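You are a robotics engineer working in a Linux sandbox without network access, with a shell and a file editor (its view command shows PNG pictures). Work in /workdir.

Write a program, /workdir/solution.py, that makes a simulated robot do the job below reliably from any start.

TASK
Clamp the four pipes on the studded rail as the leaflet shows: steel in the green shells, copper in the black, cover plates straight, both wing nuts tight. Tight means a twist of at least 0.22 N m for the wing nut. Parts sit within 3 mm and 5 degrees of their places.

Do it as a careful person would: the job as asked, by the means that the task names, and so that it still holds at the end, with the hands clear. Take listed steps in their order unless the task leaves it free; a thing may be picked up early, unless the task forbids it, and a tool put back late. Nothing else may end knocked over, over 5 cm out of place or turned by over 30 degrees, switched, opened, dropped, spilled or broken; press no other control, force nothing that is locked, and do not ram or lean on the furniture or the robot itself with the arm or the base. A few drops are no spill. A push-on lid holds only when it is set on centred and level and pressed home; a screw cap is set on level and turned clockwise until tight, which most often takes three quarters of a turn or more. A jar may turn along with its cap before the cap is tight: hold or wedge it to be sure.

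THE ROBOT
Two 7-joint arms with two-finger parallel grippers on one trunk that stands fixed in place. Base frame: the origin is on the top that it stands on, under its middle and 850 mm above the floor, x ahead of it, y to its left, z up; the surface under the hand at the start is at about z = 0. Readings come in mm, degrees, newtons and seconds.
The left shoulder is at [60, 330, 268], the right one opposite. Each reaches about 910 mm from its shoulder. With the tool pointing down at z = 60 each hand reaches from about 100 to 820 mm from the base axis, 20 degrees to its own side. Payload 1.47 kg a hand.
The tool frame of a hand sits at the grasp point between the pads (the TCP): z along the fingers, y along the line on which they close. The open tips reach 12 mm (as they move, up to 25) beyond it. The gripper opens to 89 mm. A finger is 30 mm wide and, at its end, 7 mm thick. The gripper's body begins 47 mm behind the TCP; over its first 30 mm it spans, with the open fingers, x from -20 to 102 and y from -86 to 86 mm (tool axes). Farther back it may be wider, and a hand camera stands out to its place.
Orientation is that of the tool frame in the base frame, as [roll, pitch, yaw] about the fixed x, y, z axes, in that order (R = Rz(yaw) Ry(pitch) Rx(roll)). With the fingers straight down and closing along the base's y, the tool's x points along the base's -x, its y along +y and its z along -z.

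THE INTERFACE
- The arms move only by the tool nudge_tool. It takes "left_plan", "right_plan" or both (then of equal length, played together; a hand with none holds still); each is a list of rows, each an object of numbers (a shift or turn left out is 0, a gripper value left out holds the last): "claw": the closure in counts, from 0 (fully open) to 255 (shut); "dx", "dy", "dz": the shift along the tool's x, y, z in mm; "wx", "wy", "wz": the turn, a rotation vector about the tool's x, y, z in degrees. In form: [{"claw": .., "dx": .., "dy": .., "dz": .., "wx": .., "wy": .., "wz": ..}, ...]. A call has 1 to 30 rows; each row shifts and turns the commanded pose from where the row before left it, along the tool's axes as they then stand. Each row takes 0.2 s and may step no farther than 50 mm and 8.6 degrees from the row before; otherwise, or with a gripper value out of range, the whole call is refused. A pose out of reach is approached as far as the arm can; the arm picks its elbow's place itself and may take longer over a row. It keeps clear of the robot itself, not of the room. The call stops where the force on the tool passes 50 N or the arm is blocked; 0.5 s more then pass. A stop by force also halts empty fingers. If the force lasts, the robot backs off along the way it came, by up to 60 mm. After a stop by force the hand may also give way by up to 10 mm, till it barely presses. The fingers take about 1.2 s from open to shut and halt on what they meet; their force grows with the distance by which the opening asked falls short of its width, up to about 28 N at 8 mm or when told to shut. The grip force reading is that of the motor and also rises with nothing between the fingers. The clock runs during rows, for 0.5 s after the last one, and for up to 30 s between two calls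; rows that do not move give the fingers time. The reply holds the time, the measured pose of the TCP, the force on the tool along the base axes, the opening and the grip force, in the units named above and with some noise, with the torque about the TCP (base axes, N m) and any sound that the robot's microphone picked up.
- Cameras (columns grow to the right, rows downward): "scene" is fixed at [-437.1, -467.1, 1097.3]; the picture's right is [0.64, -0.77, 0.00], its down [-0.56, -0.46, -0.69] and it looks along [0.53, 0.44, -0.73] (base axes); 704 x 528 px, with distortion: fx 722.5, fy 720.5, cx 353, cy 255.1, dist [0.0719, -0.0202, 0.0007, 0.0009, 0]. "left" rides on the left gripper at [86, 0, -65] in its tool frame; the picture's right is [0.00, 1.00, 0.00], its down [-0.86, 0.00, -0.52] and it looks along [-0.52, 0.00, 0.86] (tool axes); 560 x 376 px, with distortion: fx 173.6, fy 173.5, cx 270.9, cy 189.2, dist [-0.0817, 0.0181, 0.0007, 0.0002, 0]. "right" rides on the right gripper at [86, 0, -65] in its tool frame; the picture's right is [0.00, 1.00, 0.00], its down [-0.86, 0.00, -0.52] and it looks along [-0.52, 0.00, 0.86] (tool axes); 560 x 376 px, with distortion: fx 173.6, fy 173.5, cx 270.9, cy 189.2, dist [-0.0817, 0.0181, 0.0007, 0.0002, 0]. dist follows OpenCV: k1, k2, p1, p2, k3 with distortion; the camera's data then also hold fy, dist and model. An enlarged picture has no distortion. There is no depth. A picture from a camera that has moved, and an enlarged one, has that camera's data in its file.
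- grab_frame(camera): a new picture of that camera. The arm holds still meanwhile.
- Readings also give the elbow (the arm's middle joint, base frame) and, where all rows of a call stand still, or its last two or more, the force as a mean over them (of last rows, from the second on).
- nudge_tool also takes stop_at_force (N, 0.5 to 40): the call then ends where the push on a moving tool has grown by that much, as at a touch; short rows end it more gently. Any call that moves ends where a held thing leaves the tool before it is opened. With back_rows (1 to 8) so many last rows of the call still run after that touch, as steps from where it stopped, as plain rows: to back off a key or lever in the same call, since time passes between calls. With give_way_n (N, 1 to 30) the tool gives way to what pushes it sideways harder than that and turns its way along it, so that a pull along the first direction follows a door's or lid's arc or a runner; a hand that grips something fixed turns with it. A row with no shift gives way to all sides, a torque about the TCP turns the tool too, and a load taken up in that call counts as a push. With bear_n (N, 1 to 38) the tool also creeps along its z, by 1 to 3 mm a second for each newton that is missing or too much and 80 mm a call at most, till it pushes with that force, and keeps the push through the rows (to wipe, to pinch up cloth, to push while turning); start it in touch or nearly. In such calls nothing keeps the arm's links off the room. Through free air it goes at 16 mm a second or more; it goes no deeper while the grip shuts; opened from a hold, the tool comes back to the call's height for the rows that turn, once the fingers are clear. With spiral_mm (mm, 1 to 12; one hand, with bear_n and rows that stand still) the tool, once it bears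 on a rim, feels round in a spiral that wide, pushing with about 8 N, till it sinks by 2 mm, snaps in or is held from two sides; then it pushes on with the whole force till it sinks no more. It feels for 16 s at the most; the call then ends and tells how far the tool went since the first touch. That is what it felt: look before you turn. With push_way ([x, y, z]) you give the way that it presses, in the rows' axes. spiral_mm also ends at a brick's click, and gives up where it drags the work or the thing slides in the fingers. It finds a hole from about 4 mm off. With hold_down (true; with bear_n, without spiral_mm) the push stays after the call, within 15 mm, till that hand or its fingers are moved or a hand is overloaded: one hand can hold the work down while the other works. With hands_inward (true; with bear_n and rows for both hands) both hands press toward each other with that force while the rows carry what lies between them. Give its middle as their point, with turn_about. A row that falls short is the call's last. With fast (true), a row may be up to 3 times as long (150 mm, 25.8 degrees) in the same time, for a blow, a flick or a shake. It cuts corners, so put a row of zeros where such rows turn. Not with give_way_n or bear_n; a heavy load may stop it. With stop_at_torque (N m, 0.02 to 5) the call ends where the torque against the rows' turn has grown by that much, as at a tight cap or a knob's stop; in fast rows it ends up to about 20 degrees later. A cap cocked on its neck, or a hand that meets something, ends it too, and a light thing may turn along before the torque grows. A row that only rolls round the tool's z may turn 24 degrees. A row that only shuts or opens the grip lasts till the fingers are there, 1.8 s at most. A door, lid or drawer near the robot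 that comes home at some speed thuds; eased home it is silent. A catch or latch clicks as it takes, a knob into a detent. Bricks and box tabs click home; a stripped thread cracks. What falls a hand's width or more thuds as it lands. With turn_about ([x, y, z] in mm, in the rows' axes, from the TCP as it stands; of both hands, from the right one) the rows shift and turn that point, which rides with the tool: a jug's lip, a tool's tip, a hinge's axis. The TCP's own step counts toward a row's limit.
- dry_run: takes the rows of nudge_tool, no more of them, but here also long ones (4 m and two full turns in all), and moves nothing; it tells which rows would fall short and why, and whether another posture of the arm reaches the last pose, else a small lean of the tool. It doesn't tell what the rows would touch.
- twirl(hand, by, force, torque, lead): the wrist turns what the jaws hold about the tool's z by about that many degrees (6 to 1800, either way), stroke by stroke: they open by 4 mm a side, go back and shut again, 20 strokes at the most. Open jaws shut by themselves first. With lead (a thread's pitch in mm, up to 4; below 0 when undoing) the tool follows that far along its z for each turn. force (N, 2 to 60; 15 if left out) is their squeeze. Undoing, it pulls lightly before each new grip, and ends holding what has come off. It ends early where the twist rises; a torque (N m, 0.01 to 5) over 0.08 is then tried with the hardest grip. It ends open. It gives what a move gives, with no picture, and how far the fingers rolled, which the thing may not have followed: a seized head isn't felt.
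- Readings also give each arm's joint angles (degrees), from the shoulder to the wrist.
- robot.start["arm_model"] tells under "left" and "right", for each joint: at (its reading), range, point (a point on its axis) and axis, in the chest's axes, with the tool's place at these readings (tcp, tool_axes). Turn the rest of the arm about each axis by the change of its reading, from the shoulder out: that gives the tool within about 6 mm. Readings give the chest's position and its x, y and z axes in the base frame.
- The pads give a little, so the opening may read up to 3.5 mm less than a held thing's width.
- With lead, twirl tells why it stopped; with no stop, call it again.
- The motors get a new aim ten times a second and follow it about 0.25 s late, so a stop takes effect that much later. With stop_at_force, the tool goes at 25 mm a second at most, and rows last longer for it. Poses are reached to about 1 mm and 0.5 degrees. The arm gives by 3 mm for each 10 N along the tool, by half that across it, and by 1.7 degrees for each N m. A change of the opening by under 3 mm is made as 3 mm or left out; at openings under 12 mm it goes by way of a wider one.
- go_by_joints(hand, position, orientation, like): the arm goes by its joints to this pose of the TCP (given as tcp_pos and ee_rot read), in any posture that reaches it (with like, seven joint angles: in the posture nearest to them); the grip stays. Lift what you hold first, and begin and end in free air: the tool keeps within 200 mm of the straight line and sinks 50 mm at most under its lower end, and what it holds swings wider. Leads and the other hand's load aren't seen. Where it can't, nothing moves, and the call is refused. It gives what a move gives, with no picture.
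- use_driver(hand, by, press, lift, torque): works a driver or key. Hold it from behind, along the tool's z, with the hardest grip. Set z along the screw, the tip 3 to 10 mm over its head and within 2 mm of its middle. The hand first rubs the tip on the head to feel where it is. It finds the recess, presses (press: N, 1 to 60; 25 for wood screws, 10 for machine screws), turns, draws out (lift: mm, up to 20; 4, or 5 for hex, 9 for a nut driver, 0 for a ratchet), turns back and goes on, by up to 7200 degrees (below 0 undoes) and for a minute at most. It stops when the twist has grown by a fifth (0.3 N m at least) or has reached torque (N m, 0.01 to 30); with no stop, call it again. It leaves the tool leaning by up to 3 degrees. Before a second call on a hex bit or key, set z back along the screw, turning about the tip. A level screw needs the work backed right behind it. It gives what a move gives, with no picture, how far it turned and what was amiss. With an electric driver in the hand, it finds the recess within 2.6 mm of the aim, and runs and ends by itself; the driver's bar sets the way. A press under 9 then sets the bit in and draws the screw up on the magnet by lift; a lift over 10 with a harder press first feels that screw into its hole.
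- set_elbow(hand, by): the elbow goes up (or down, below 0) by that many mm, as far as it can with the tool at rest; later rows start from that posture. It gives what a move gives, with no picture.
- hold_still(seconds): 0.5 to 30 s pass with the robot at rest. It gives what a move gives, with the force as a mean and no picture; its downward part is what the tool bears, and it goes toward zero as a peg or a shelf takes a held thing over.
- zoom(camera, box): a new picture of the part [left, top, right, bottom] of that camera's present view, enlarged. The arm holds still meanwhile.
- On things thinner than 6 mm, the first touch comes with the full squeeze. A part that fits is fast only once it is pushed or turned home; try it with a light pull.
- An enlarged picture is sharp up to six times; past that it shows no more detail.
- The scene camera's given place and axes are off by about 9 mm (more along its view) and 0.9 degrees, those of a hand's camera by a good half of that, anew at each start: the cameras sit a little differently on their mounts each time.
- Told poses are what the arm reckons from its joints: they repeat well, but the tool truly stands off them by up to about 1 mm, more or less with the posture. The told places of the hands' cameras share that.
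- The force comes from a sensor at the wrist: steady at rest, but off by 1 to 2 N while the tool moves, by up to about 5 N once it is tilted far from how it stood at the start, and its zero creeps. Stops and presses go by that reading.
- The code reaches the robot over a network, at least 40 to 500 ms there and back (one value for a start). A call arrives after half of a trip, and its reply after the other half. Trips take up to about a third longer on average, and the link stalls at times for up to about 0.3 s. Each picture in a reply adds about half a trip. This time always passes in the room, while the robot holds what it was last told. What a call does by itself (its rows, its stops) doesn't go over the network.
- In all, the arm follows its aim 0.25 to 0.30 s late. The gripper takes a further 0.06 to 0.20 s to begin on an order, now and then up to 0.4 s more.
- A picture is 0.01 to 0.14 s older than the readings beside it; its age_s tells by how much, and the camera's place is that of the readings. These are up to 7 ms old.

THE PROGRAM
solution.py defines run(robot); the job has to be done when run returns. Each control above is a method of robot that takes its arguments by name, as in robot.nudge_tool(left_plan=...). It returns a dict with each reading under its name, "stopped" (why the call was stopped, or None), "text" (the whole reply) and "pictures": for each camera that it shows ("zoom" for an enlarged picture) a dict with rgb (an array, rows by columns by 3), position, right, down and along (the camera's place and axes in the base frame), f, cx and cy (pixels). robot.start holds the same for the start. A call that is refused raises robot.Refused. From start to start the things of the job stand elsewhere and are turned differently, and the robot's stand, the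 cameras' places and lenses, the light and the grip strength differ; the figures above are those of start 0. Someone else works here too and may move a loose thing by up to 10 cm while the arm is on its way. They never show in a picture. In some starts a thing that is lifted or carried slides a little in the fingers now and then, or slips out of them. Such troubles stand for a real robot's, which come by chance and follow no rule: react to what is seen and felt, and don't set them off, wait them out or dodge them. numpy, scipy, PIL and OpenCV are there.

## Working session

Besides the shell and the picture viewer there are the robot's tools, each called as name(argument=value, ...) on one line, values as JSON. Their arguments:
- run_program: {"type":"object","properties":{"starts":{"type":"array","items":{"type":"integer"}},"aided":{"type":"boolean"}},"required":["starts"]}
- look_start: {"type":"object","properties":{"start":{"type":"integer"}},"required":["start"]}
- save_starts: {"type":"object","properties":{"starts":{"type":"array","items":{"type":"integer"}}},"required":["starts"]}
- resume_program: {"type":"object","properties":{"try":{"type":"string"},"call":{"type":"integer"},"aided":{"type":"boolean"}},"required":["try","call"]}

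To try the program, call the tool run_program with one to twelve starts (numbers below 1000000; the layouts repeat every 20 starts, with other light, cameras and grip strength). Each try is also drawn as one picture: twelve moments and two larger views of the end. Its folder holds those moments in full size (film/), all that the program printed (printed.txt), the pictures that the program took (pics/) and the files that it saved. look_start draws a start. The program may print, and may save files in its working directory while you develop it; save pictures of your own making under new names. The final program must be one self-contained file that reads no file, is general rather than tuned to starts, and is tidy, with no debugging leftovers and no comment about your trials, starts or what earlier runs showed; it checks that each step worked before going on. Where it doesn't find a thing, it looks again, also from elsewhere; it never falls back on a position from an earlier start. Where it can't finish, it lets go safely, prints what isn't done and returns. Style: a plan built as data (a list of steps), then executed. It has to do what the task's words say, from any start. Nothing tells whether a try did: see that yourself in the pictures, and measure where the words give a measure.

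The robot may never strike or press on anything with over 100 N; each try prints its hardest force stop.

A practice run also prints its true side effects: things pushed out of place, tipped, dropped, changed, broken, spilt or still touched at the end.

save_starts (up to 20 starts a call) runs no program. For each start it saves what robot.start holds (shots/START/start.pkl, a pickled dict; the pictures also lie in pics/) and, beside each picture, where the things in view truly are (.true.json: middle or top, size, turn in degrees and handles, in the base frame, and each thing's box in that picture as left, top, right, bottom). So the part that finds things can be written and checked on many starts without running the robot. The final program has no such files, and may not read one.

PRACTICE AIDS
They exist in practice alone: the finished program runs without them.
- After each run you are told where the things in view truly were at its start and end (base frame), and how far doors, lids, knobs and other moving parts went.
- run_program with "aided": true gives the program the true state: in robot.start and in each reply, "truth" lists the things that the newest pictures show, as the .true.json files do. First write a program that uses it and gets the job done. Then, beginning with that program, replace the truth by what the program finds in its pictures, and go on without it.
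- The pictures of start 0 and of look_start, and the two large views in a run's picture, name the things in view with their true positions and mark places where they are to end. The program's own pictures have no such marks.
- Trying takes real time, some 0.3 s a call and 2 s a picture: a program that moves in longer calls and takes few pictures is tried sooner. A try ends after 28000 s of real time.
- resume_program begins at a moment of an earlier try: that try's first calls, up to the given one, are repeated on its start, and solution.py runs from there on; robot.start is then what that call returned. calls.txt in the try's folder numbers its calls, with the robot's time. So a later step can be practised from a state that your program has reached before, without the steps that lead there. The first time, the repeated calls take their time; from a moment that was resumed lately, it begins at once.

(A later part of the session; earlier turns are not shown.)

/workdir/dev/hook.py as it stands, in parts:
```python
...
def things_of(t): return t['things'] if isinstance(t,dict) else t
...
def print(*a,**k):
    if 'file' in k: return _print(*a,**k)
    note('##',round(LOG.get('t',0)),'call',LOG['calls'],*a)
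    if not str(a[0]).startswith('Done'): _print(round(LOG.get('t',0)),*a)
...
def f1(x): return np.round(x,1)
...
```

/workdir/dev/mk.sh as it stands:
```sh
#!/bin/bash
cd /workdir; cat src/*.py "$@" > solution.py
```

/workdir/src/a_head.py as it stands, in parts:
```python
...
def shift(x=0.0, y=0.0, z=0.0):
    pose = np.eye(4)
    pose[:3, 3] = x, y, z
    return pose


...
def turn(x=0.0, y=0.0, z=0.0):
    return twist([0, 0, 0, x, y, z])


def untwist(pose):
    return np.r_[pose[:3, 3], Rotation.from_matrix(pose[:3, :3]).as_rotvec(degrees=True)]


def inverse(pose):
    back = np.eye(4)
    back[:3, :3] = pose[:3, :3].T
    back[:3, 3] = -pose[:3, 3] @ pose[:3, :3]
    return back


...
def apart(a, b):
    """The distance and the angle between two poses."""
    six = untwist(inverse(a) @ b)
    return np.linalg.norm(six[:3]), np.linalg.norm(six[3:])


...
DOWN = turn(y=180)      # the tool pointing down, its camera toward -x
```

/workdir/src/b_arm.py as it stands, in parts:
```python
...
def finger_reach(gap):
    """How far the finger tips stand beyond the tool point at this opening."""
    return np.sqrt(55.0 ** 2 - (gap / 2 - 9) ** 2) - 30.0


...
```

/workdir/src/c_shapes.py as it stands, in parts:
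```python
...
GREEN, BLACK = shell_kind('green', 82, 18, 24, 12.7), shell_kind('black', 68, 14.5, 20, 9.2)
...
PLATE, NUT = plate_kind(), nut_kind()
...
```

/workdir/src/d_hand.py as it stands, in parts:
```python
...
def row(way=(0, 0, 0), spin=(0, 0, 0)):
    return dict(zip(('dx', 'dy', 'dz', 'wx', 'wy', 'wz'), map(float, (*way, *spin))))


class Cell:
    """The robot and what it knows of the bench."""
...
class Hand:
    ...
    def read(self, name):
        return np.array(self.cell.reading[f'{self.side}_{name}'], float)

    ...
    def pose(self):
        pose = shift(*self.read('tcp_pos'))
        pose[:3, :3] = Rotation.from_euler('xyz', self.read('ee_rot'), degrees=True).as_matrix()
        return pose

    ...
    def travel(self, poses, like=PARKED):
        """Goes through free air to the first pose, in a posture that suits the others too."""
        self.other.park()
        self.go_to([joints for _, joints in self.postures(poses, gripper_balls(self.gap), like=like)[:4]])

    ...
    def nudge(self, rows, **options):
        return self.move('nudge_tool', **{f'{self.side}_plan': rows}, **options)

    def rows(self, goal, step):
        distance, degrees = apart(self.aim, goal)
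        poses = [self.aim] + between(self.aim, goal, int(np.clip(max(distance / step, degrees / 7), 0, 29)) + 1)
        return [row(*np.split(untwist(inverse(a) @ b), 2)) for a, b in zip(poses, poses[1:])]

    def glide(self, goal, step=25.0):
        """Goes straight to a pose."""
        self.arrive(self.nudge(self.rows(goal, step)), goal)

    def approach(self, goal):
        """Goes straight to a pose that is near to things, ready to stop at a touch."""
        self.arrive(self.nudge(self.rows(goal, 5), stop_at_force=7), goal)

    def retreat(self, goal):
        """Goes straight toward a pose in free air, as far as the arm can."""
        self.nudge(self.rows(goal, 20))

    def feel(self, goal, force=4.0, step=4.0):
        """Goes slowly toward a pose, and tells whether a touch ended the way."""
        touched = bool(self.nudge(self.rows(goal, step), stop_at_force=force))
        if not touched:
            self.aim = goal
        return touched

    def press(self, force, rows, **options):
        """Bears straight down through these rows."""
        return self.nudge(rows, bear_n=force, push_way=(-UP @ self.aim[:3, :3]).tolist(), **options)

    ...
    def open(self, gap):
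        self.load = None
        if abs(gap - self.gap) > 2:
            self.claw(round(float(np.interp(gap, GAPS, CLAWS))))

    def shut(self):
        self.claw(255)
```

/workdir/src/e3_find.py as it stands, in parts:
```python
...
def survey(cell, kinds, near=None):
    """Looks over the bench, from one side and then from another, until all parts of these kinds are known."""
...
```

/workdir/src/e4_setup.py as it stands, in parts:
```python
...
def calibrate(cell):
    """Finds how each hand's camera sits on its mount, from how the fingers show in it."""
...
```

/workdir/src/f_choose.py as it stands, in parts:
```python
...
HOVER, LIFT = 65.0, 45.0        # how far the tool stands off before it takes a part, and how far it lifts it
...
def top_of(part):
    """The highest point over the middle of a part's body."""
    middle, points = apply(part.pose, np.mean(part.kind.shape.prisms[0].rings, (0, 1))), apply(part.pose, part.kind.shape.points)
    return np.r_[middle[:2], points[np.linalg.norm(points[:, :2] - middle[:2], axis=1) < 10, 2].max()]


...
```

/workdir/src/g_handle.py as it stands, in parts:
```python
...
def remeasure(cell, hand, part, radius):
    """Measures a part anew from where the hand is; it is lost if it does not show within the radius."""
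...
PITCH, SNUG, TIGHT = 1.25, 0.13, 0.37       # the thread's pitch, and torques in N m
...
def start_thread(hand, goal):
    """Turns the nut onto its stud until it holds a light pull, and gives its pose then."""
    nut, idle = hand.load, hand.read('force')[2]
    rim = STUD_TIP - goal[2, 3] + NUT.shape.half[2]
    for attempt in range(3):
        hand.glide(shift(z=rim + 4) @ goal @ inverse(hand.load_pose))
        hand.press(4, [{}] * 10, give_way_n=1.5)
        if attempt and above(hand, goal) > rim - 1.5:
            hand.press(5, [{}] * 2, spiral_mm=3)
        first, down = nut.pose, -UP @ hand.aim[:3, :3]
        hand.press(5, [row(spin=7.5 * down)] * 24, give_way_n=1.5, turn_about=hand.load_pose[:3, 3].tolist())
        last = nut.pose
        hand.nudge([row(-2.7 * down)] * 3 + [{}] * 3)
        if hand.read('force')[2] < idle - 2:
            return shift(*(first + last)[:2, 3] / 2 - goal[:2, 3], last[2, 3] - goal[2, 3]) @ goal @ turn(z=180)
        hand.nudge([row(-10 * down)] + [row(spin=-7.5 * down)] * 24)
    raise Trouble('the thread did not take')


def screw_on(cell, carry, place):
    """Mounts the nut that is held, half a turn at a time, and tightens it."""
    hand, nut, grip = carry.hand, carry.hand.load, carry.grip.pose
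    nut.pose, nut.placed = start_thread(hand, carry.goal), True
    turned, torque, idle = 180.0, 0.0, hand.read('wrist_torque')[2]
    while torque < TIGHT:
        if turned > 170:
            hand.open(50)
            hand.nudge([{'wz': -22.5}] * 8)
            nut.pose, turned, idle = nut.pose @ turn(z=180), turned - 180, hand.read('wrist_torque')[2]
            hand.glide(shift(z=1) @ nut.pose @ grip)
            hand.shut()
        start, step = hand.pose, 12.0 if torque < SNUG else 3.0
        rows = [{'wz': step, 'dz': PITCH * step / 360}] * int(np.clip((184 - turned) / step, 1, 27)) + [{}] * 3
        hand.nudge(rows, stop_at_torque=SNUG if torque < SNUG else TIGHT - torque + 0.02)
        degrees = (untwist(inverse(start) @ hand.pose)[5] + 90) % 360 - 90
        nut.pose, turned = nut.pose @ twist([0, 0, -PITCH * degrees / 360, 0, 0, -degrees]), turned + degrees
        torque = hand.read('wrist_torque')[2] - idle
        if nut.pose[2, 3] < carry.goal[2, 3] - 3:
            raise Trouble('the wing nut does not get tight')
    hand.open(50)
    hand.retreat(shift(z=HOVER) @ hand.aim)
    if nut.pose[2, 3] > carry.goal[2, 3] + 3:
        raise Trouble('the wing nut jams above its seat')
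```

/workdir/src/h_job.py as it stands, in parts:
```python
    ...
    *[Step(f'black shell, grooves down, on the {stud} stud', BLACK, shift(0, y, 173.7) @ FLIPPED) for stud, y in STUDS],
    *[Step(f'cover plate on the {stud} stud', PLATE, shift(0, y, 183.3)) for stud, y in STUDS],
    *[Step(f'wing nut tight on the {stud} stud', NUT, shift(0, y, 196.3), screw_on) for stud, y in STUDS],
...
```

```bash
cd /workdir && cat runs/026_start45/log.txt | cut -c1-165 | sed 's/stopped in row/row/; s/(right hand): the torque grew by the amount asked.*//' | head -75
```

```text
    move 325 {'bear_n': 4} [-0.9 -1.1 -6.9] turn -0 gap 4 F [-1.1 -1.6  3.8] T [-0.07 -0.05 -0.02] 2.7s 
    move 326 {'bear_n': 5} [ 1.1  0.2 -0.9] turn 180 gap 4 F [ 0.  -0.7  4.7] T [-0.04 -0.05  0.03] 5.6s 
    move 327 {} [-0.5  0.1  0.1] turn 0 gap 4 F [ 2.2  5.5 -8.1] T [ 0.19 -0.15  0.03] 2.1s 
    move 332 {'stop_at_torque': 0.13} [-0.5  0.1 -0.6] turn 180 gap 4 F [-0.1  0.6 -0.4] T [ 0.01 -0.19  0.03] 5.3s 
    move 337 {'stop_at_torque': 0.13} [-0.9 -0.1 -0.5] turn 180 gap 4 F [-2.3  2.  -0.4] T [ 0.02 -0.09  0.04] 4.4s 
    move 342 {'stop_at_torque': 0.13} [-1.2  0.  -0.7] turn -180 gap 4 F [-3.3 -1.7 -0.2] T [ 0.05 -0.01  0.04] 4.4s 
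    move 347 {'stop_at_torque': 0.13} [-1.2  0.2 -0.7] turn -180 gap 4 F [-2.9 -0.9 -0.2] T [0.   0.02 0.01] 4.4s 
    move 352 {'stop_at_torque': 0.13} [-1.5  0.  -0.6] turn -180 gap 4 F [-2.2  1.5 -0.5] T [ 0.1  -0.08  0.03] 4.7s 
    move 357 {'stop_at_torque': 0.13} [-0.4 -0.2 -0.5] turn 180 gap 4 F [-0.3  0.3 -0.4] T [ 0.12 -0.15  0.02] 5.1s 
    move 362 {'stop_at_torque': 0.13} [-0.8 -0.2 -0.7] turn 180 gap 4 F [-3.6 -0.9 -0.2] T [-0.01  0.09  0.03] 4.4s 
    move 367 {'stop_at_torque': 0.13} [-1.5  0.2 -0.5] turn -180 gap 4 F [-2.9 -1.8  0.4] T [ 0.01 -0.03  0.04] 4.4s 
    move 372 {'stop_at_torque': 0.13} [-0.7 -0.2 -0.5] turn -180 gap 4 F [-2.5 -2.5 -0.6] T [ 0.03 -0.04  0.04] 4.4s 
    move 377 {'stop_at_torque': 0.13} [-1.9  0.2 -0.6] turn 180 gap 4 F [-3.  -0.4 -0.3] T [ 0.05 -0.03  0.03] 4.4s 
    move 382 {'stop_at_torque': 0.13} [-1.8  0.1 -0.3] turn -180 gap 4 F [-4.2 -0.4 -0.5] T [ 0.02 -0.12  0.08] 5.5s 
    move 387 {'stop_at_torque': 0.13} [ 0.  -0.1 -0.1] turn 15 gap 4 F [-0.6 -0.3 -0.4] T [ 0.06 -0.14 -0.08] 1.2s row 3 (right hand): the torque grew by 
    move 388 {'stop_at_torque': 0.13} [ 0.  -0.1  0. ] turn 2 gap 4 F [-0.5 -0.6 -0.1] T [ 0.06 -0.13 -0.07] 1.1s row 2 (right hand): the torque grew by t
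    move 389 {'stop_at_torque': 0.13} [0. 0. 0.] turn 2 gap 4 F [-0.4 -0.3 -0.5] T [ 0.06 -0.07 -0.09] 1.1s row 2 (right hand): the torque grew by the amo
    move 390 {'stop_at_torque': 0.13} [0. 0. 0.] turn 1 gap 4 F [-0.1 -0.5 -0.2] T [ 0.08 -0.07 -0.16] 1.0s row 2 (right hand): the torque grew by the amo
    move 391 {'stop_at_torque': 0.13} [0. 0. 0.] turn 2 gap 4 F [-0.4 -0.1 -0.5] T [ 0.06 -0.01 -0.15] 1.0s row 2 (right hand): the torque grew by the amo
    move 392 {'stop_at_torque': 0.13} [0. 0. 0.] turn 2 gap 4 F [-0.8 -0.2 -0.3] T [-0.03 -0.19 -0.1 ] 1.0s row 2 (right hand): the torque grew by the amo
    move 393 {'stop_at_torque': 0.13} [ 0.  -0.1  0. ] turn 1 gap 4 F [-0.7 -0.5 -0.3] T [ 0.04 -0.14 -0.18] 1.0s row 2 (right hand): the torque grew by t
    move 394 {'stop_at_torque': 0.13} [-0.1  0.   0. ] turn 1 gap 4 F [-0.7 -0.2 -0.2] T [ 0.04 -0.19 -0.2 ] 1.1s row 2 (right hand): the torque grew by t
    move 395 {'stop_at_torque': 0.13} [0. 0. 0.] turn 2 gap 4 F [-1.2  0.2 -0.1] T [ 0.02 -0.17 -0.16] 1.0s row 2 (right hand): the torque grew by the amo
    move 396 {'stop_at_torque': 0.13} [0. 0. 0.] turn 2 gap 4 F [-0.3 -0.6 -0.6] T [ 0.11 -0.09 -0.24] 1.0s row 2 (right hand): the torque grew by the amo
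    move 397 {'stop_at_torque': 0.13} [0. 0. 0.] turn 1 gap 4 F [-0.8  0.1 -0.3] T [ 0.1  -0.04 -0.23] 1.0s row 2 (right hand): the torque grew by the amo
    move 398 {'stop_at_torque': 0.13} [0. 0. 0.] turn 1 gap 4 F [-0.6 -0.5 -0.3] T [ 0.17  0.01 -0.27] 1.0s row 2 (right hand): the torque grew by the amo
    move 399 {'stop_at_torque': 0.13} [0. 0. 0.] turn 2 gap 4 F [-1.1 -0.2 -0.3] T [-0.09 -0.19 -0.19] 1.1s row 2 (right hand): the torque grew by the amo
    move 400 {'stop_at_torque': 0.13} [ 0.  -0.1  0. ] turn 2 gap 4 F [-1.2 -0.8  0.1] T [ 0.03 -0.21 -0.2 ] 1.0s row 2 (right hand): the torque grew by t
    move 401 {'stop_at_torque': 0.13} [0. 0. 0.] turn 2 gap 4 F [-0.6 -0.7 -0.2] T [ 0.15 -0.04 -0.32] 1.0s row 2 (right hand): the torque grew by the amo
    move 402 {'stop_at_torque': 0.13} [0. 0. 0.] turn 1 gap 4 F [-1.7 -0.5 -0.4] T [-0.02 -0.3  -0.25] 1.1s row 2 (right hand): the torque grew by the amo
    move 403 {'stop_at_torque': 0.13} [0. 0. 0.] turn 2 gap 4 F [-0.8 -0.9 -0.3] T [ 0.19 -0.11 -0.36] 1.0s row 2 (right hand): the torque grew by the amo
    move 404 {'stop_at_torque': 0.13} [0. 0. 0.] turn 1 gap 4 F [-1.   0.2 -0.6] T [ 0.13 -0.13 -0.23] 1.0s row 2 (right hand): the torque grew by the amo
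    move 405 {'stop_at_torque': 0.13} [ 0.  -0.1  0. ] turn 1 gap 4 F [-1.4 -0.8  0.3] T [-0.04 -0.25 -0.32] 1.1s row 2 (right hand): the torque grew by t
    move 406 {'stop_at_torque': 0.13} [0. 0. 0.] turn 2 gap 4 F [-0.4 -0.6 -0.1] T [-0.03 -0.14 -0.37] 1.0s row 2 (right hand): the torque grew by the amo
    move 407 {'stop_at_torque': 0.13} [-0.1  0.   0. ] turn 2 gap 4 F [-1.4  0.  -0.5] T [ 0.04 -0.2  -0.37] 1.0s row 2 (right hand): the torque grew by t
    move 408 {'stop_at_torque': 0.13} [ 0.   0.  -0.1] turn 2 gap 4 F [-1.  -0.6 -0.2] T [ 0.21 -0.07 -0.42] 1.1s row 2 (right hand): the torque grew by t
    move 409 {'stop_at_torque': 0.13} [0. 0. 0.] turn 2 gap 4 F [-0.3 -0.6 -0.1] T [ 0.13 -0.03 -0.44] 1.0s row 2 (right hand): the torque grew by the amo
    move 410 {'stop_at_torque': 0.13} [0. 0. 0.] turn 2 gap 4 F [-0.7 -0.7  0.2] T [-0.06 -0.15 -0.4 ] 1.0s row 2 (right hand): the torque grew by the amo
    move 411 {'stop_at_torque': 0.13} [-0.1  0.   0. ] turn 2 gap 4 F [-1.3  0.5 -0.2] T [ 0.12 -0.12 -0.44] 1.1s row 2 (right hand): the torque grew by t
    move 412 {'stop_at_torque': 0.13} [0. 0. 0.] turn 2 gap 4 F [-1.2 -0.4  0.1] T [-0.07 -0.18 -0.47] 1.0s row 2 (right hand): the torque grew by the amo
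    move 413 {'stop_at_torque': 0.13} [-0.1  0.   0. ] turn 2 gap 4 F [-1.  -0.8  0.2] T [ 0.06 -0.06 -0.54] 1.1s row 2 (right hand): the torque grew by t
    move 414 {'stop_at_torque': 0.13} [0.  0.1 0. ] turn 2 gap 4 F [-0.8  0.3 -0.5] T [ 0.04 -0.11 -0.54] 1.1s row 2 (right hand): the torque grew by the 
    move 415 {'stop_at_torque': 0.13} [-0.1  0.1  0. ] turn 2 gap 4 F [-1.2  0.4 -0.2] T [-0.09 -0.12 -0.41] 1.1s row 2 (right hand): the torque grew by t
    move 416 {'stop_at_torque': 0.13} [-0.1  0.1  0.1] turn 1 gap 4 F [-0.7  1.  -0.6] T [ 0.18 -0.03 -0.02] 1.0s row 2 (right hand): the torque grew by t
    move 417 {'stop_at_torque': 0.13} [0. 0. 0.] turn 1 gap 4 F [-0.3  0.8 -0.5] T [ 0.14 -0.05  0.16] 1.0s row 2 (right hand): the torque grew by the amo
    move 418 {'stop_at_torque': np.float64(0.24)} [0. 0. 0.] turn 0 gap 4 F [ 0.1 -0.4 -0.4] T [0.21 0.03 0.12] 1.1s row 2 (right hand): the torque grew b
    move 419 {'stop_at_torque': 0.13} [0.  0.1 0. ] turn 0 gap 4 F [-1.2  0.1  0. ] T [-0.18 -0.26  0.06] 1.0s row 2 (right hand): the torque grew by the 
    move 420 {'stop_at_torque': 0.13} [0. 0. 0.] turn 0 gap 4 F [-1.1  0.6 -0.3] T [-0.08 -0.22  0.11] 1.0s row 2 (right hand): the torque grew by the amo
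    move 421 {'stop_at_torque': 0.13} [-0.1  0.1  0. ] turn 0 gap 4 F [-0.5 -1.4  0.7] T [-0.14 -0.19  0.12] 1.0s row 2 (right hand): the torque grew by t
    move 422 {'stop_at_torque': 0.13} [0. 0. 0.] turn 0 gap 4 F [-0.5 -1.5  0.2] T [-0.17 -0.19  0.09] 1.0s row 2 (right hand): the torque grew by the amo
    move 423 {'stop_at_torque': 0.13} [-0.1  0.1  0. ] turn 0 gap 4 F [-0.7  0.9  0. ] T [-0.09 -0.16  0.09] 0.9s row 2 (right hand): the torque grew by t
    move 424 {'stop_at_torque': 0.13} [0.  0.2 0. ] turn 0 gap 4 F [-0.8  1.2 -0.3] T [ 0.18 -0.11  0.2 ] 1.0s row 2 (right hand): the torque grew by the 
    move 425 {'stop_at_torque': np.float64(0.19999999999999998)} [0. 0. 0.] turn 0 gap 4 F [-0.8 -0.6  0.4] T [-0.16 -0.2   0.14] 1.0s row 2 (right hand):
    move 426 {'stop_at_torque': np.float64(0.26)} [-0.3  0.1  0. ] turn 0 gap 4 F [-0.6  1.2 -0.3] T [ 0.09 -0.07  0.12] 1.1s row 2 (right hand): the torq
    move 427 {'stop_at_torque': 0.13} [-0.1  0.2  0. ] turn 0 gap 4 F [-0.8  1.2 -0.3] T [ 0.17 -0.1   0.29] 1.0s row 2 (right hand): the torque grew by t
    move 428 {'stop_at_torque': np.float64(0.11000000000000003)} [0. 0. 0.] turn 0 gap 4 F [-0.9  0.2 -0.5] T [ 0.   -0.15  0.21] 1.1s row 2 (right hand):
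    move 429 {'stop_at_torque': np.float64(0.19)} [0.  0.2 0. ] turn 0 gap 4 F [-0.1  0.  -0.3] T [0.22 0.02 0.12] 1.1s row 2 (right hand): the torque gre
    move 430 {'stop_at_torque': 0.13} [-0.1  0.1  0. ] turn 0 gap 4 F [-0.9 -0.4  0.6] T [-0.22 -0.15  0.07] 1.0s row 2 (right hand): the torque grew by t
    move 431 {'stop_at_torque': 0.13} [0.1 0.3 0.1] turn 0 gap 4 F [-1.1  1.  -0.4] T [-0.04 -0.16  0.17] 1.0s row 2 (right hand): the torque grew by the 
    move 432 {'stop_at_torque': np.float64(0.22999999999999998)} [-0.1  0.1 -0.1] turn 0 gap 4 F [-1.3 -0.4  0.3] T [-0.2  -0.24  0.15] 1.1s row 2 (right 
    move 433 {'stop_at_torque': np.float64(0.25)} [0. 0. 0.] turn 0 gap 4 F [-1.3  0.8 -0.4] T [-0.1  -0.2   0.24] 1.0s row 2 (right hand): the torque gre
    move 434 {'stop_at_torque': np.float64(0.16)} [0.  0.1 0. ] turn 0 gap 4 F [-0.3 -0.8  0.1] T [-0.03 -0.1   0.14] 1.0s row 2 (right hand): the torque 
    move 435 {'stop_at_torque': np.float64(0.26)} [-0.1  0.1  0. ] turn 0 gap 4 F [-1.1  1.2 -0.6] T [-0.12 -0.2   0.22] 1.2s row 2 (right hand): the torq
    move 436 {'stop_at_torque': np.float64(0.18)} [0.  0.1 0. ] turn 0 gap 4 F [-0.8  0.3 -0.1] T [-0.17 -0.17  0.24] 1.1s row 2 (right hand): the torque 
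    move 437 {'stop_at_torque': np.float64(0.16)} [0.  0.1 0. ] turn 0 gap 4 F [-0.4  0.8  0. ] T [ 0.23 -0.01  0.27] 1.3s row 2 (right hand): the torque 
    move 438 {'stop_at_torque': np.float64(0.12999999999999998)} [0.2 0.1 0. ] turn 0 gap 4 F [-1.  -1.6  0.4] T [-0.04 -0.19  0.17] 1.0s row 2 (right han
    move 439 {'stop_at_torque': np.float64(0.22999999999999998)} [-0.1  0.1  0. ] turn 0 gap 4 F [-0.4 -1.1  0.6] T [-0.02 -0.1   0.23] 1.1s row 2 (right 
    move 440 {'stop_at_torque': np.float64(0.16999999999999998)} [0. 0. 0.] turn -0 gap 4 F [-1.   0.6 -0.2] T [-0.24 -0.19  0.16] 1.1s row 2 (right hand)
    move 441 {'stop_at_torque': np.float64(0.24)} [0.  0.1 0. ] turn 0 gap 4 F [-0.6 -1.1  0.5] T [ 0.03 -0.1   0.1 ] 1.0s row 2 (right hand): the torque 
    move 442 {'stop_at_torque': 0.13} [-0.1  0.2  0. ] turn 0 gap 4 F [-1.4 -0.5  0.8] T [-0.17 -0.23  0.09] 1.0s row 2 (right hand): the torque grew by t
    move 443 {'stop_at_torque': 0.13} [0.  0.1 0. ] turn 0 gap 4 F [-0.9  0.1 -0.2] T [-0.02 -0.15  0.17] 1.0s row 2 (right hand): the torque grew by the 
    move 444 {'stop_at_torque': np.float64(0.22999999999999998)} [0. 0. 0.] turn 1 gap 4 F [-0.8  0.3 -0.2] T [ 0.25 -0.06  0.27] 1.1s row 2 (right hand):
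    move 445 {'stop_at_torque': np.float64(0.12999999999999998)} [ 0.   0.2 -0.2] turn 0 gap 4 F [-0.5  0.1 -0.5] T [ 0.24 -0.03  0.21] 1.0s row 2 (right 
    move 446 {'stop_at_torque': np.float64(0.19)} [0. 0. 0.] turn 0 gap 4 F [-0.7  1.3 -0.4] T [-0.09 -0.12  0.18] 1.1s row 2 (right hand): the torque gre
    move 447 {'stop_at_torque': np.float64(0.22)} [0. 0. 0.] turn 0 gap 4 F [-0.7  0.7 -0.2] T [ 0.07 -0.1   0.24] 1.1s row 2 (right hand): the torque gre
```

```bash
cd /workdir && sed -n '/first done/,$p' runs/026_start45/log.txt | cut -c1-190 | head -32; ls runs/026_start45/*.pkl | xargs -n1 basename | head -20 | tr '\n' ' '
```

```text
## 921 call 546 first done
 take 546 wing nut [ 244.7 -238.9   20. ] right stage w 40.4 o 56 at [ 0.   6.4 -2.8] lean 60 -> 30 goal [  29.1 -385.1   22.4] tip 0
  identify ['v001_remeasure-r-wing'] [ 245. -239.   20.] -> [ 243. -237.   20.] yaw -32.2 up [ 0.29  0.96 -0.  ] q 0.76 err [ 0.4  1.  -0. ] (yaw -33.0 tilt 90)
## 932 call 552 wing nut tight on the right stud: the wing nut needs another grip
 drag 552 wing nut [ 243. -237.   20.] right by [-13. -48.   0.] tool z [ 0.13  0.48 -0.87] x [-0.97  0.26 -0.  ]
  identify ['v002_remeasure-r-wing'] [ 243. -237.   20.] -> [ 241.5 -237.7   20. ] yaw -33.2 up [ 0.29  0.96 -0.  ] q 0.73 err [-1.1  0.4 -0. ] (yaw -33.0 tilt 90)
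    move 559 {'stop_at_force': 2} [ 2.   2.4 -7.7] turn -0 gap 0 F [-0.7 -0.6  1.1] T [ 0.01 -0.1   0.  ] 2.3s stopped in row 8 (right hand): the force on the tool changed by as muc
    move 560 {'bear_n': 4} [-13.5 -47.9 -12.1] turn 0 gap 0 F [-0.5 -0.2  0. ] T [ 0.   -0.12 -0.02] 2.7s 
  identify ['v003_remeasure-r-wing'] [ 229. -286.   20.] -> [ 267.3 -262.8   24.5] yaw 135.0 up [-0.13  0.06 -0.99] q -0.17 err [ 24.8 -19.7   5.5] (yaw -38.0 tilt 119)
## 952 call 563 wing nut tight on the right stud: the wing nut is not where it was
  identify ['v005_examine-r-wing'] [ 242. -243.   20.] -> [ 242.8 -244.5   18.8] yaw -37.8 up [-0.    0.87 -0.5 ] q 0.76 err [ 0.2 -1.5 -0.2] (yaw -38.0 tilt 119)
 take 569 wing nut [ 242.8 -244.5   18.8] right stage w 40.4 o 56 at [ 0.   3.8 -9.3] lean 60 -> 30 goal [  29.1 -385.1   20. ] tip 90
  identify ['v006_remeasure-r-wing'] [ 243. -244.   19.] -> [ 241.  -244.8   20.2] yaw -42.7 up [ 0.16  0.89 -0.42] q 0.83 err [-1.6 -1.8  1.2] (yaw -38.0 tilt 119)
## 972 call 572 wing nut tight on the right stud: the wing nut needs another grip
 drag 572 wing nut [ 241.  -244.8   20.2] right by [-13. -48.   0.] tool z [ 0.13  0.48 -0.87] x [-0.97  0.26 -0.  ]
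  identify ['v007_remeasure-r-wing'] [ 241. -245.   20.] -> [ 242.5 -244.3   18.8] yaw -37.3 up [-0.    0.87 -0.5 ] q 0.77 err [-0.  -1.2 -0.2] (yaw -38.0 tilt 119)
    move 578 {'stop_at_force': 2} [  0.9   3.5 -11.1] turn -0 gap 0 F [-0.7 -0.2  1.1] T [-0.04 -0.12 -0.04] 2.9s stopped in row 11 (right hand): the force on the tool changed by as mu
    move 579 {'bear_n': 4} [-12.9 -48.  -16.3] turn -0 gap 0 F [-1.1  0.1  1.9] T [ 0.01 -0.11 -0.01] 3.0s 
  identify ['v008_remeasure-r-wing'] [ 230. -293.   19.] -> [ 284.  -268.5   18.8] yaw 106.0 up [-0.    0.87 -0.5 ] q -0.06 err [ 41.4 -25.5  -0.2] (yaw -38.0 tilt 119)
## 997 call 582 wing nut tight on the right stud: the wing nut is not where it was
  identify ['v010_examine-r-wing'] [ 242. -243.   20.] -> [ 243.8 -242.8   18.8] yaw -37.7 up [-0.    0.87 -0.5 ] q 0.78 err [ 1.3  0.2 -0.2] (yaw -38.0 tilt 119)
 take 585 wing nut [ 243.8 -242.8   18.8] right stage w 40.4 o 56 at [ 0.   3.8 -9.3] lean 60 -> 30 goal [  29.1 -385.1   20. ] tip 90
  identify ['v011_remeasure-r-wing'] [ 244. -243.   19.] -> [ 242.6 -241.8   20.2] yaw -32.6 up [-0.15  0.88 -0.44] q 0.67 err [0.  1.3 1.2] (yaw -38.0 tilt 119)
## 1010 call 590 wing nut tight on the right stud: the wing nut needs another grip
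 drag 590 wing nut [ 242.6 -241.8   20.2] right by [-13. -48.   0.] tool z [ 0.13  0.48 -0.87] x [-0.97  0.26 -0.  ]
  identify ['v012_remeasure-r-wing'] [ 243. -242.   20.] -> [ 241.6 -242.1   18.8] yaw -37.0 up [-0.    0.87 -0.5 ] q 0.78 err [-1.   0.9 -0.2] (yaw -38.0 tilt 119)
    move 597 {'stop_at_force': 2} [ 1.2  3.5 -9.7] turn -0 gap 0 F [-0.9 -0.6  1.1] T [ 0.02 -0.13 -0.04] 2.7s stopped in row 10 (right hand): the force on the tool changed by as mu
    move 598 {'bear_n': 4} [-13.5 -48.3 -14.9] turn 0 gap 0 F [-0.6 -0.3  0.6] T [-0.03 -0.11 -0.02] 3.0s 
  identify ['v013_remeasure-r-wing'] [ 229. -290.   19.] -> [ 283.8 -268.3   18.8] yaw 105.7 up [-0.    0.87 -0.5 ] q -0.08 err [ 41.2 -25.3  -0.2] (yaw -38.0 tilt 119)
## 1030 call 601 wing nut tight on the right stud: the wing nut is not where it was
  identify ['v015_examine-r-wing'] [ 245. -240.   20.] -> [ 244.8 -241.5   18.8] yaw -38.4 up [ 0.    0.87 -0.5 ] q 0.72 err [ 2.2  1.6 -0.2] (yaw -38.0 tilt 119)
 drag 607 wing nut [ 244.8 -241.5   18.8] right by [-25. -43.   0.] tool z [ 0.13  0.48 -0.87] x [-0.97  0.26 -0.  ]
s546_choose.pkl s552_choose.pkl s563_choose.pkl s572_choose.pkl s582_choose.pkl s590_choose.pkl s601_choose.pkl s618_choose.pkl s627_choose.pkl s638_choose.pkl s648_choose.pkl s659_choose.pkl s671_choose.pkl s682_choose.pkl v001_remeasure-r-wing.pkl v002_remeasure-r-wing.pkl v003_remeasure-r-wing.pkl v004_survey-r.pkl v005_examine-r-wing.pkl v006_remeasure-r-wing.pkl xargs: basename: terminated by signal 13
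```

```bash
cd /workdir && python3 - <<'E'
p='src/g_handle.py'; s=open(p).read()
old=s[s.index("    turned, torque, idle = 180.0"):s.index("        degrees = (untwist(inverse(start)")]
new='''    turned, torque = 180.0, 0.0
    while torque < TIGHT:
        if turned > 172:
            hand.open(50)
            hand.nudge([{'wz': -22.5}] * 8)
            nut.pose, turned, idle, snug = nut.pose @ turn(z=180), turned - 180, hand.read('wrist_torque')[2], torque > SNUG / 2
            hand.glide(shift(z=1) @ nut.pose @ grip)
            hand.shut()
        start = hand.pose
        if snug:
            hand.nudge([{'wz': 2.5}] * 2 + [{}] * 2)
        else:
            snug = hand.nudge([{'wz': 12, 'dz': PITCH / 30}] * 15, stop_at_torque=SNUG)
'''
s=s.replace(old,new)
s=s.replace("hand.nudge([row(-2.7 * down)] * 3 + [{}] * 3)","hand.nudge([row(-2.5 * down)] * 3 + [{}] * 3, give_way_n=1.5)")
open(p,'w').write(s)
E
cat > dev/q3.py <<'E'
def run(robot):
    cell=Cell(robot); calibrate(cell)
    ts=things_of(robot.start['truth']); p=max([t['centre'] for t in ts if t['name']=='cover plate'],key=lambda c:c[1]); cell.board=cell.rail=shift(p[0]-155,p[1]+265,0)
    survey(cell,[PLATE,GREEN,BLACK,NUT]); h=cell.hands[0]
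    part=min((p for p in cell.parts if p.kind is NUT),key=lambda p:p.pose[0,3])
    home=part.pose[:3,3].copy()
    for roll,pitch,along in ((0,0,'x'),(0,0,'y'),(0,15,'x'),(0,30,'x'),(0,-30,'x'),(15,0,'y'),(30,0,'y'),(-30,0,'y'),(0,45,'x'),(0,0,'x')):
        try:
            touch=turn(z=180)@DOWN@turn(roll,pitch)@shift(11*np.sign(pitch),-4*np.sign(roll),-finger_reach(0))
            i='xy'.index(along); way=np.eye(3)[i]*(np.sign(home[i]-part.pose[i,3]) or 1)*25
            h.open(30); h.travel([shift(*top_of(part))@touch@shift(z=-75)]); remeasure(cell,h,part,15); h.shut()
            tool=shift(*top_of(part))@touch; was=part.pose
            h.approach(tool@shift(z=-10)); h.feel(shift(z=-6)@tool,2,1.5)
            h.press(5,[{}]*8)
            h.press(5,h.rows(shift(*way)@h.aim,2.5))
            h.retreat(h.aim@shift(z=-HOVER)); h.open(50); part.pose=shift(*way/2)@part.pose; remeasure(cell,h,part,22)
            print(roll,pitch,'tool z',tool[:3,2],'way',way,'moved',f1(part.pose[:3,3]-was[:3,3]),'turned',round(apart(was,part.pose)[1]),'up',part.pose[2,:3])
        except Trouble as t:
            print(roll,pitch,t); survey(cell,[NUT],cell.last_seen.get(NUT)); part=min((p for p in cell.parts if p.kind is NUT),key=lambda p:np.linalg.norm(p.pose[:3,3]-home))
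E
dev/mk.sh dev/hook.py dev/q3.py
```

```text
(no output)
```

run_program(starts=[28,34], aided=true)

```text
start 28: the program ran to its end; ended at 191 s after 106 calls; force stops 0; side effects: none; picture: runs/027_start28/film.png
truly, at the start (base frame, mm): green clamp shell middle [113.0, -157.0, 9.0], turned -179.0 degrees; green clamp shell middle [190.0, 0.0, 21.0], turned -90.0 degrees; green clamp shell middle [190.0, -70.0, 21.0], turned -90.0 degrees; green clamp shell middle [190.0, -140.0, 21.0], turned -90.0 degrees; steel pipe middle [290.0, 495.0, 32.0], turned 0.0 degrees; steel pipe middle [290.0, 551.0, 32.0], turned 0.0 degrees; black clamp shell middle [260.0, 75.0, 19.0], turned 77.0 degrees; black clamp shell middle [146.0, 86.0, 19.0], turned -103.0 degrees; black clamp shell middle [291.0, -70.0, 19.0], turned -90.0 degrees; black clamp shell middle [291.0, -140.0, 19.0], turned -90.0 degrees; copper pipe middle [290.0, 604.0, 29.0], turned 0.0 degrees; copper pipe middle [290.0, 654.0, 29.0], turned 0.0 degrees; cover plate middle [390.0, -15.0, 24.0], turned -90.0 degrees; cover plate middle [390.0, -80.0, 24.0], turned -90.0 degrees; wing nut middle [475.0, -146.0, 20.0], turned -61.0 degrees; wing nut middle [285.0, -6.0, 20.0], turned -115.0 degrees
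truly, at the end (base frame, mm): green clamp shell middle [113.0, -157.0, 9.0], turned -179.0 degrees; green clamp shell middle [190.0, 0.0, 21.0], turned -90.0 degrees; green clamp shell middle [190.0, -70.0, 21.0], turned -90.0 degrees; green clamp shell middle [190.0, -140.0, 21.0], turned -90.0 degrees; steel pipe middle [290.0, 495.0, 32.0], turned 0.0 degrees; steel pipe middle [290.0, 551.0, 32.0], turned 0.0 degrees; black clamp shell middle [260.0, 75.0, 19.0], turned 77.0 degrees; black clamp shell middle [146.0, 86.0, 19.0], turned -103.0 degrees; black clamp shell middle [291.0, -70.0, 19.0], turned -90.0 degrees; black clamp shell middle [291.0, -140.0, 19.0], turned -90.0 degrees; copper pipe middle [290.0, 604.0, 29.0], turned 0.0 degrees; copper pipe middle [290.0, 654.0, 29.0], turned 0.0 degrees; cover plate middle [390.0, -15.0, 24.0], turned -90.0 degrees; cover plate middle [390.0, -80.0, 24.0], turned -90.0 degrees; wing nut middle [475.0, -146.0, 20.0], turned -61.0 degrees; wing nut middle [280.0, 3.0, 19.0], turned -85.0 degrees
56 0 0 tool z [-0.  0. -1.] way [25.  0.  0.] moved [21.  -4.1  2.5] turned 93 up [-0.  0.  1.]
78 0 0 tool z [-0.  0. -1.] way [ 0. 25.  0.] moved [ 0.2 23.6  0. ] turned 0 up [0. 0. 1.]
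100 0 15 tool z [ 0.26 -0.   -0.97] way [-25.  -0.  -0.] moved [ 1.6  0.4 -0. ] turned 1 up [ 0. -0.  1.]
122 0 30 tool z [ 0.5  -0.   -0.87] way [-25.  -0.  -0.] moved [-23.7  -1.3  -3.7] turned 120 up [-0.    0.87 -0.5 ]
125 0 -30 the right arm finds no free way
145 15 0 tool z [-0.    0.26 -0.97] way [ -0. -25.  -0.] moved [-0.7 -9.4  1.2] turned 34 up [-0.29  0.96  0.  ]
167 30 0 tool z [-0.    0.5  -0.87] way [ -0. -25.  -0.] moved [ 0.7 -0.6  0. ] turned 0 up [-0.29  0.96  0.  ]
170 -30 0 the right arm finds no free way
170 0 45 the right arm finds no free way
190 0 0 tool z [-0.  0. -1.] way [25.  0.  0.] moved [-3.5  1.1 -1.2] turned 35 up [ 0.    0.87 -0.5 ]

start 34: the program ran to its end; ended at 214 s after 120 calls; force stops 0; side effects: none; picture: runs/027_start34/film.png
truly, at the start (base frame, mm): green clamp shell middle [202.0, 36.0, 21.0], turned -31.0 degrees; green clamp shell middle [114.0, 86.0, 9.0], turned 180.0 degrees; green clamp shell middle [190.0, -70.0, 21.0], turned -90.0 degrees; green clamp shell middle [190.0, -140.0, 21.0], turned -90.0 degrees; steel pipe middle [290.0, 495.0, 32.0], turned 0.0 degrees; steel pipe middle [290.0, 551.0, 32.0], turned 0.0 degrees; black clamp shell middle [291.0, 70.0, 19.0], turned -90.0 degrees; black clamp shell middle [122.0, 220.0, 17.0], turned 148.0 degrees; black clamp shell middle [291.0, -70.0, 19.0], turned -90.0 degrees; black clamp shell middle [291.0, -140.0, 19.0], turned -90.0 degrees; copper pipe middle [290.0, 604.0, 29.0], turned 0.0 degrees; copper pipe middle [290.0, 654.0, 29.0], turned 0.0 degrees; cover plate middle [390.0, -15.0, 24.0], turned -90.0 degrees; cover plate middle [390.0, -80.0, 24.0], turned -90.0 degrees; wing nut middle [482.0, -63.0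, 20.0], turned -14.0 degrees; wing nut middle [283.0, -4.0, 20.0], turned 144.0 degrees
truly, at the end (base frame, mm): green clamp shell middle [202.0, 36.0, 21.0], turned -31.0 degrees; green clamp shell middle [114.0, 86.0, 9.0], turned 180.0 degrees; green clamp shell middle [190.0, -70.0, 21.0], turned -90.0 degrees; green clamp shell middle [190.0, -140.0, 21.0], turned -90.0 degrees; steel pipe middle [290.0, 495.0, 32.0], turned 0.0 degrees; steel pipe middle [290.0, 551.0, 32.0], turned 0.0 degrees; black clamp shell middle [291.0, 70.0, 19.0], turned -90.0 degrees; black clamp shell middle [122.0, 220.0, 17.0], turned 148.0 degrees; black clamp shell middle [291.0, -70.0, 19.0], turned -90.0 degrees; black clamp shell middle [291.0, -140.0, 19.0], turned -90.0 degrees; copper pipe middle [290.0, 604.0, 29.0], turned 0.0 degrees; copper pipe middle [290.0, 654.0, 29.0], turned 0.0 degrees; cover plate middle [390.0, -15.0, 24.0], turned -90.0 degrees; cover plate middle [390.0, -80.0, 24.0], turned -90.0 degrees; wing nut middle [482.0, -63.0, 20.0], turned -14.0 degrees; wing nut middle [294.0, 3.0, 19.0], turned 138.0 degrees
60 0 0 tool z [-0.  0. -1.] way [25.  0.  0.] moved [ 6.8 -3.1  0. ] turned 34 up [ 0.29  0.96 -0.  ]
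81 0 0 tool z [-0.  0. -1.] way [ 0. 25.  0.] moved [ 2.   5.3 -0.4] turned 25 up [-0.06  0.92 -0.39]
102 0 15 tool z [ 0.26 -0.   -0.97] way [-25.  -0.  -0.] moved [-4.3 -1.3  1.2] turned 34 up [-0.29  0.96 -0.  ]
124 0 30 tool z [ 0.5  -0.   -0.87] way [-25.  -0.  -0.] moved [ 4.6  1.1 -1.2] turned 34 up [ 0.    0.87 -0.5 ]
146 0 -30 tool z [-0.5   0.   -0.87] way [-25.  -0.  -0.] moved [1.5 0.7 0. ] turned 2 up [-0.    0.87 -0.5 ]
168 15 0 tool z [-0.    0.26 -0.97] way [ -0. -25.  -0.] moved [ 0.5  1.3 -0. ] turned 2 up [-0.    0.87 -0.5 ]
190 30 0 tool z [-0.    0.5  -0.87] way [ -0. -25.  -0.] moved [0.8 1.7 0. ] turned 2 up [-0.    0.87 -0.5 ]
193 -30 0 the right arm finds no free way
193 0 45 the right arm finds no free way
214 0 0 tool z [-0.  0. -1.] way [-25.  -0.  -0.] moved [0.2 0.9 0. ] turned 2 up [-0.    0.87 -0.5 ]
```

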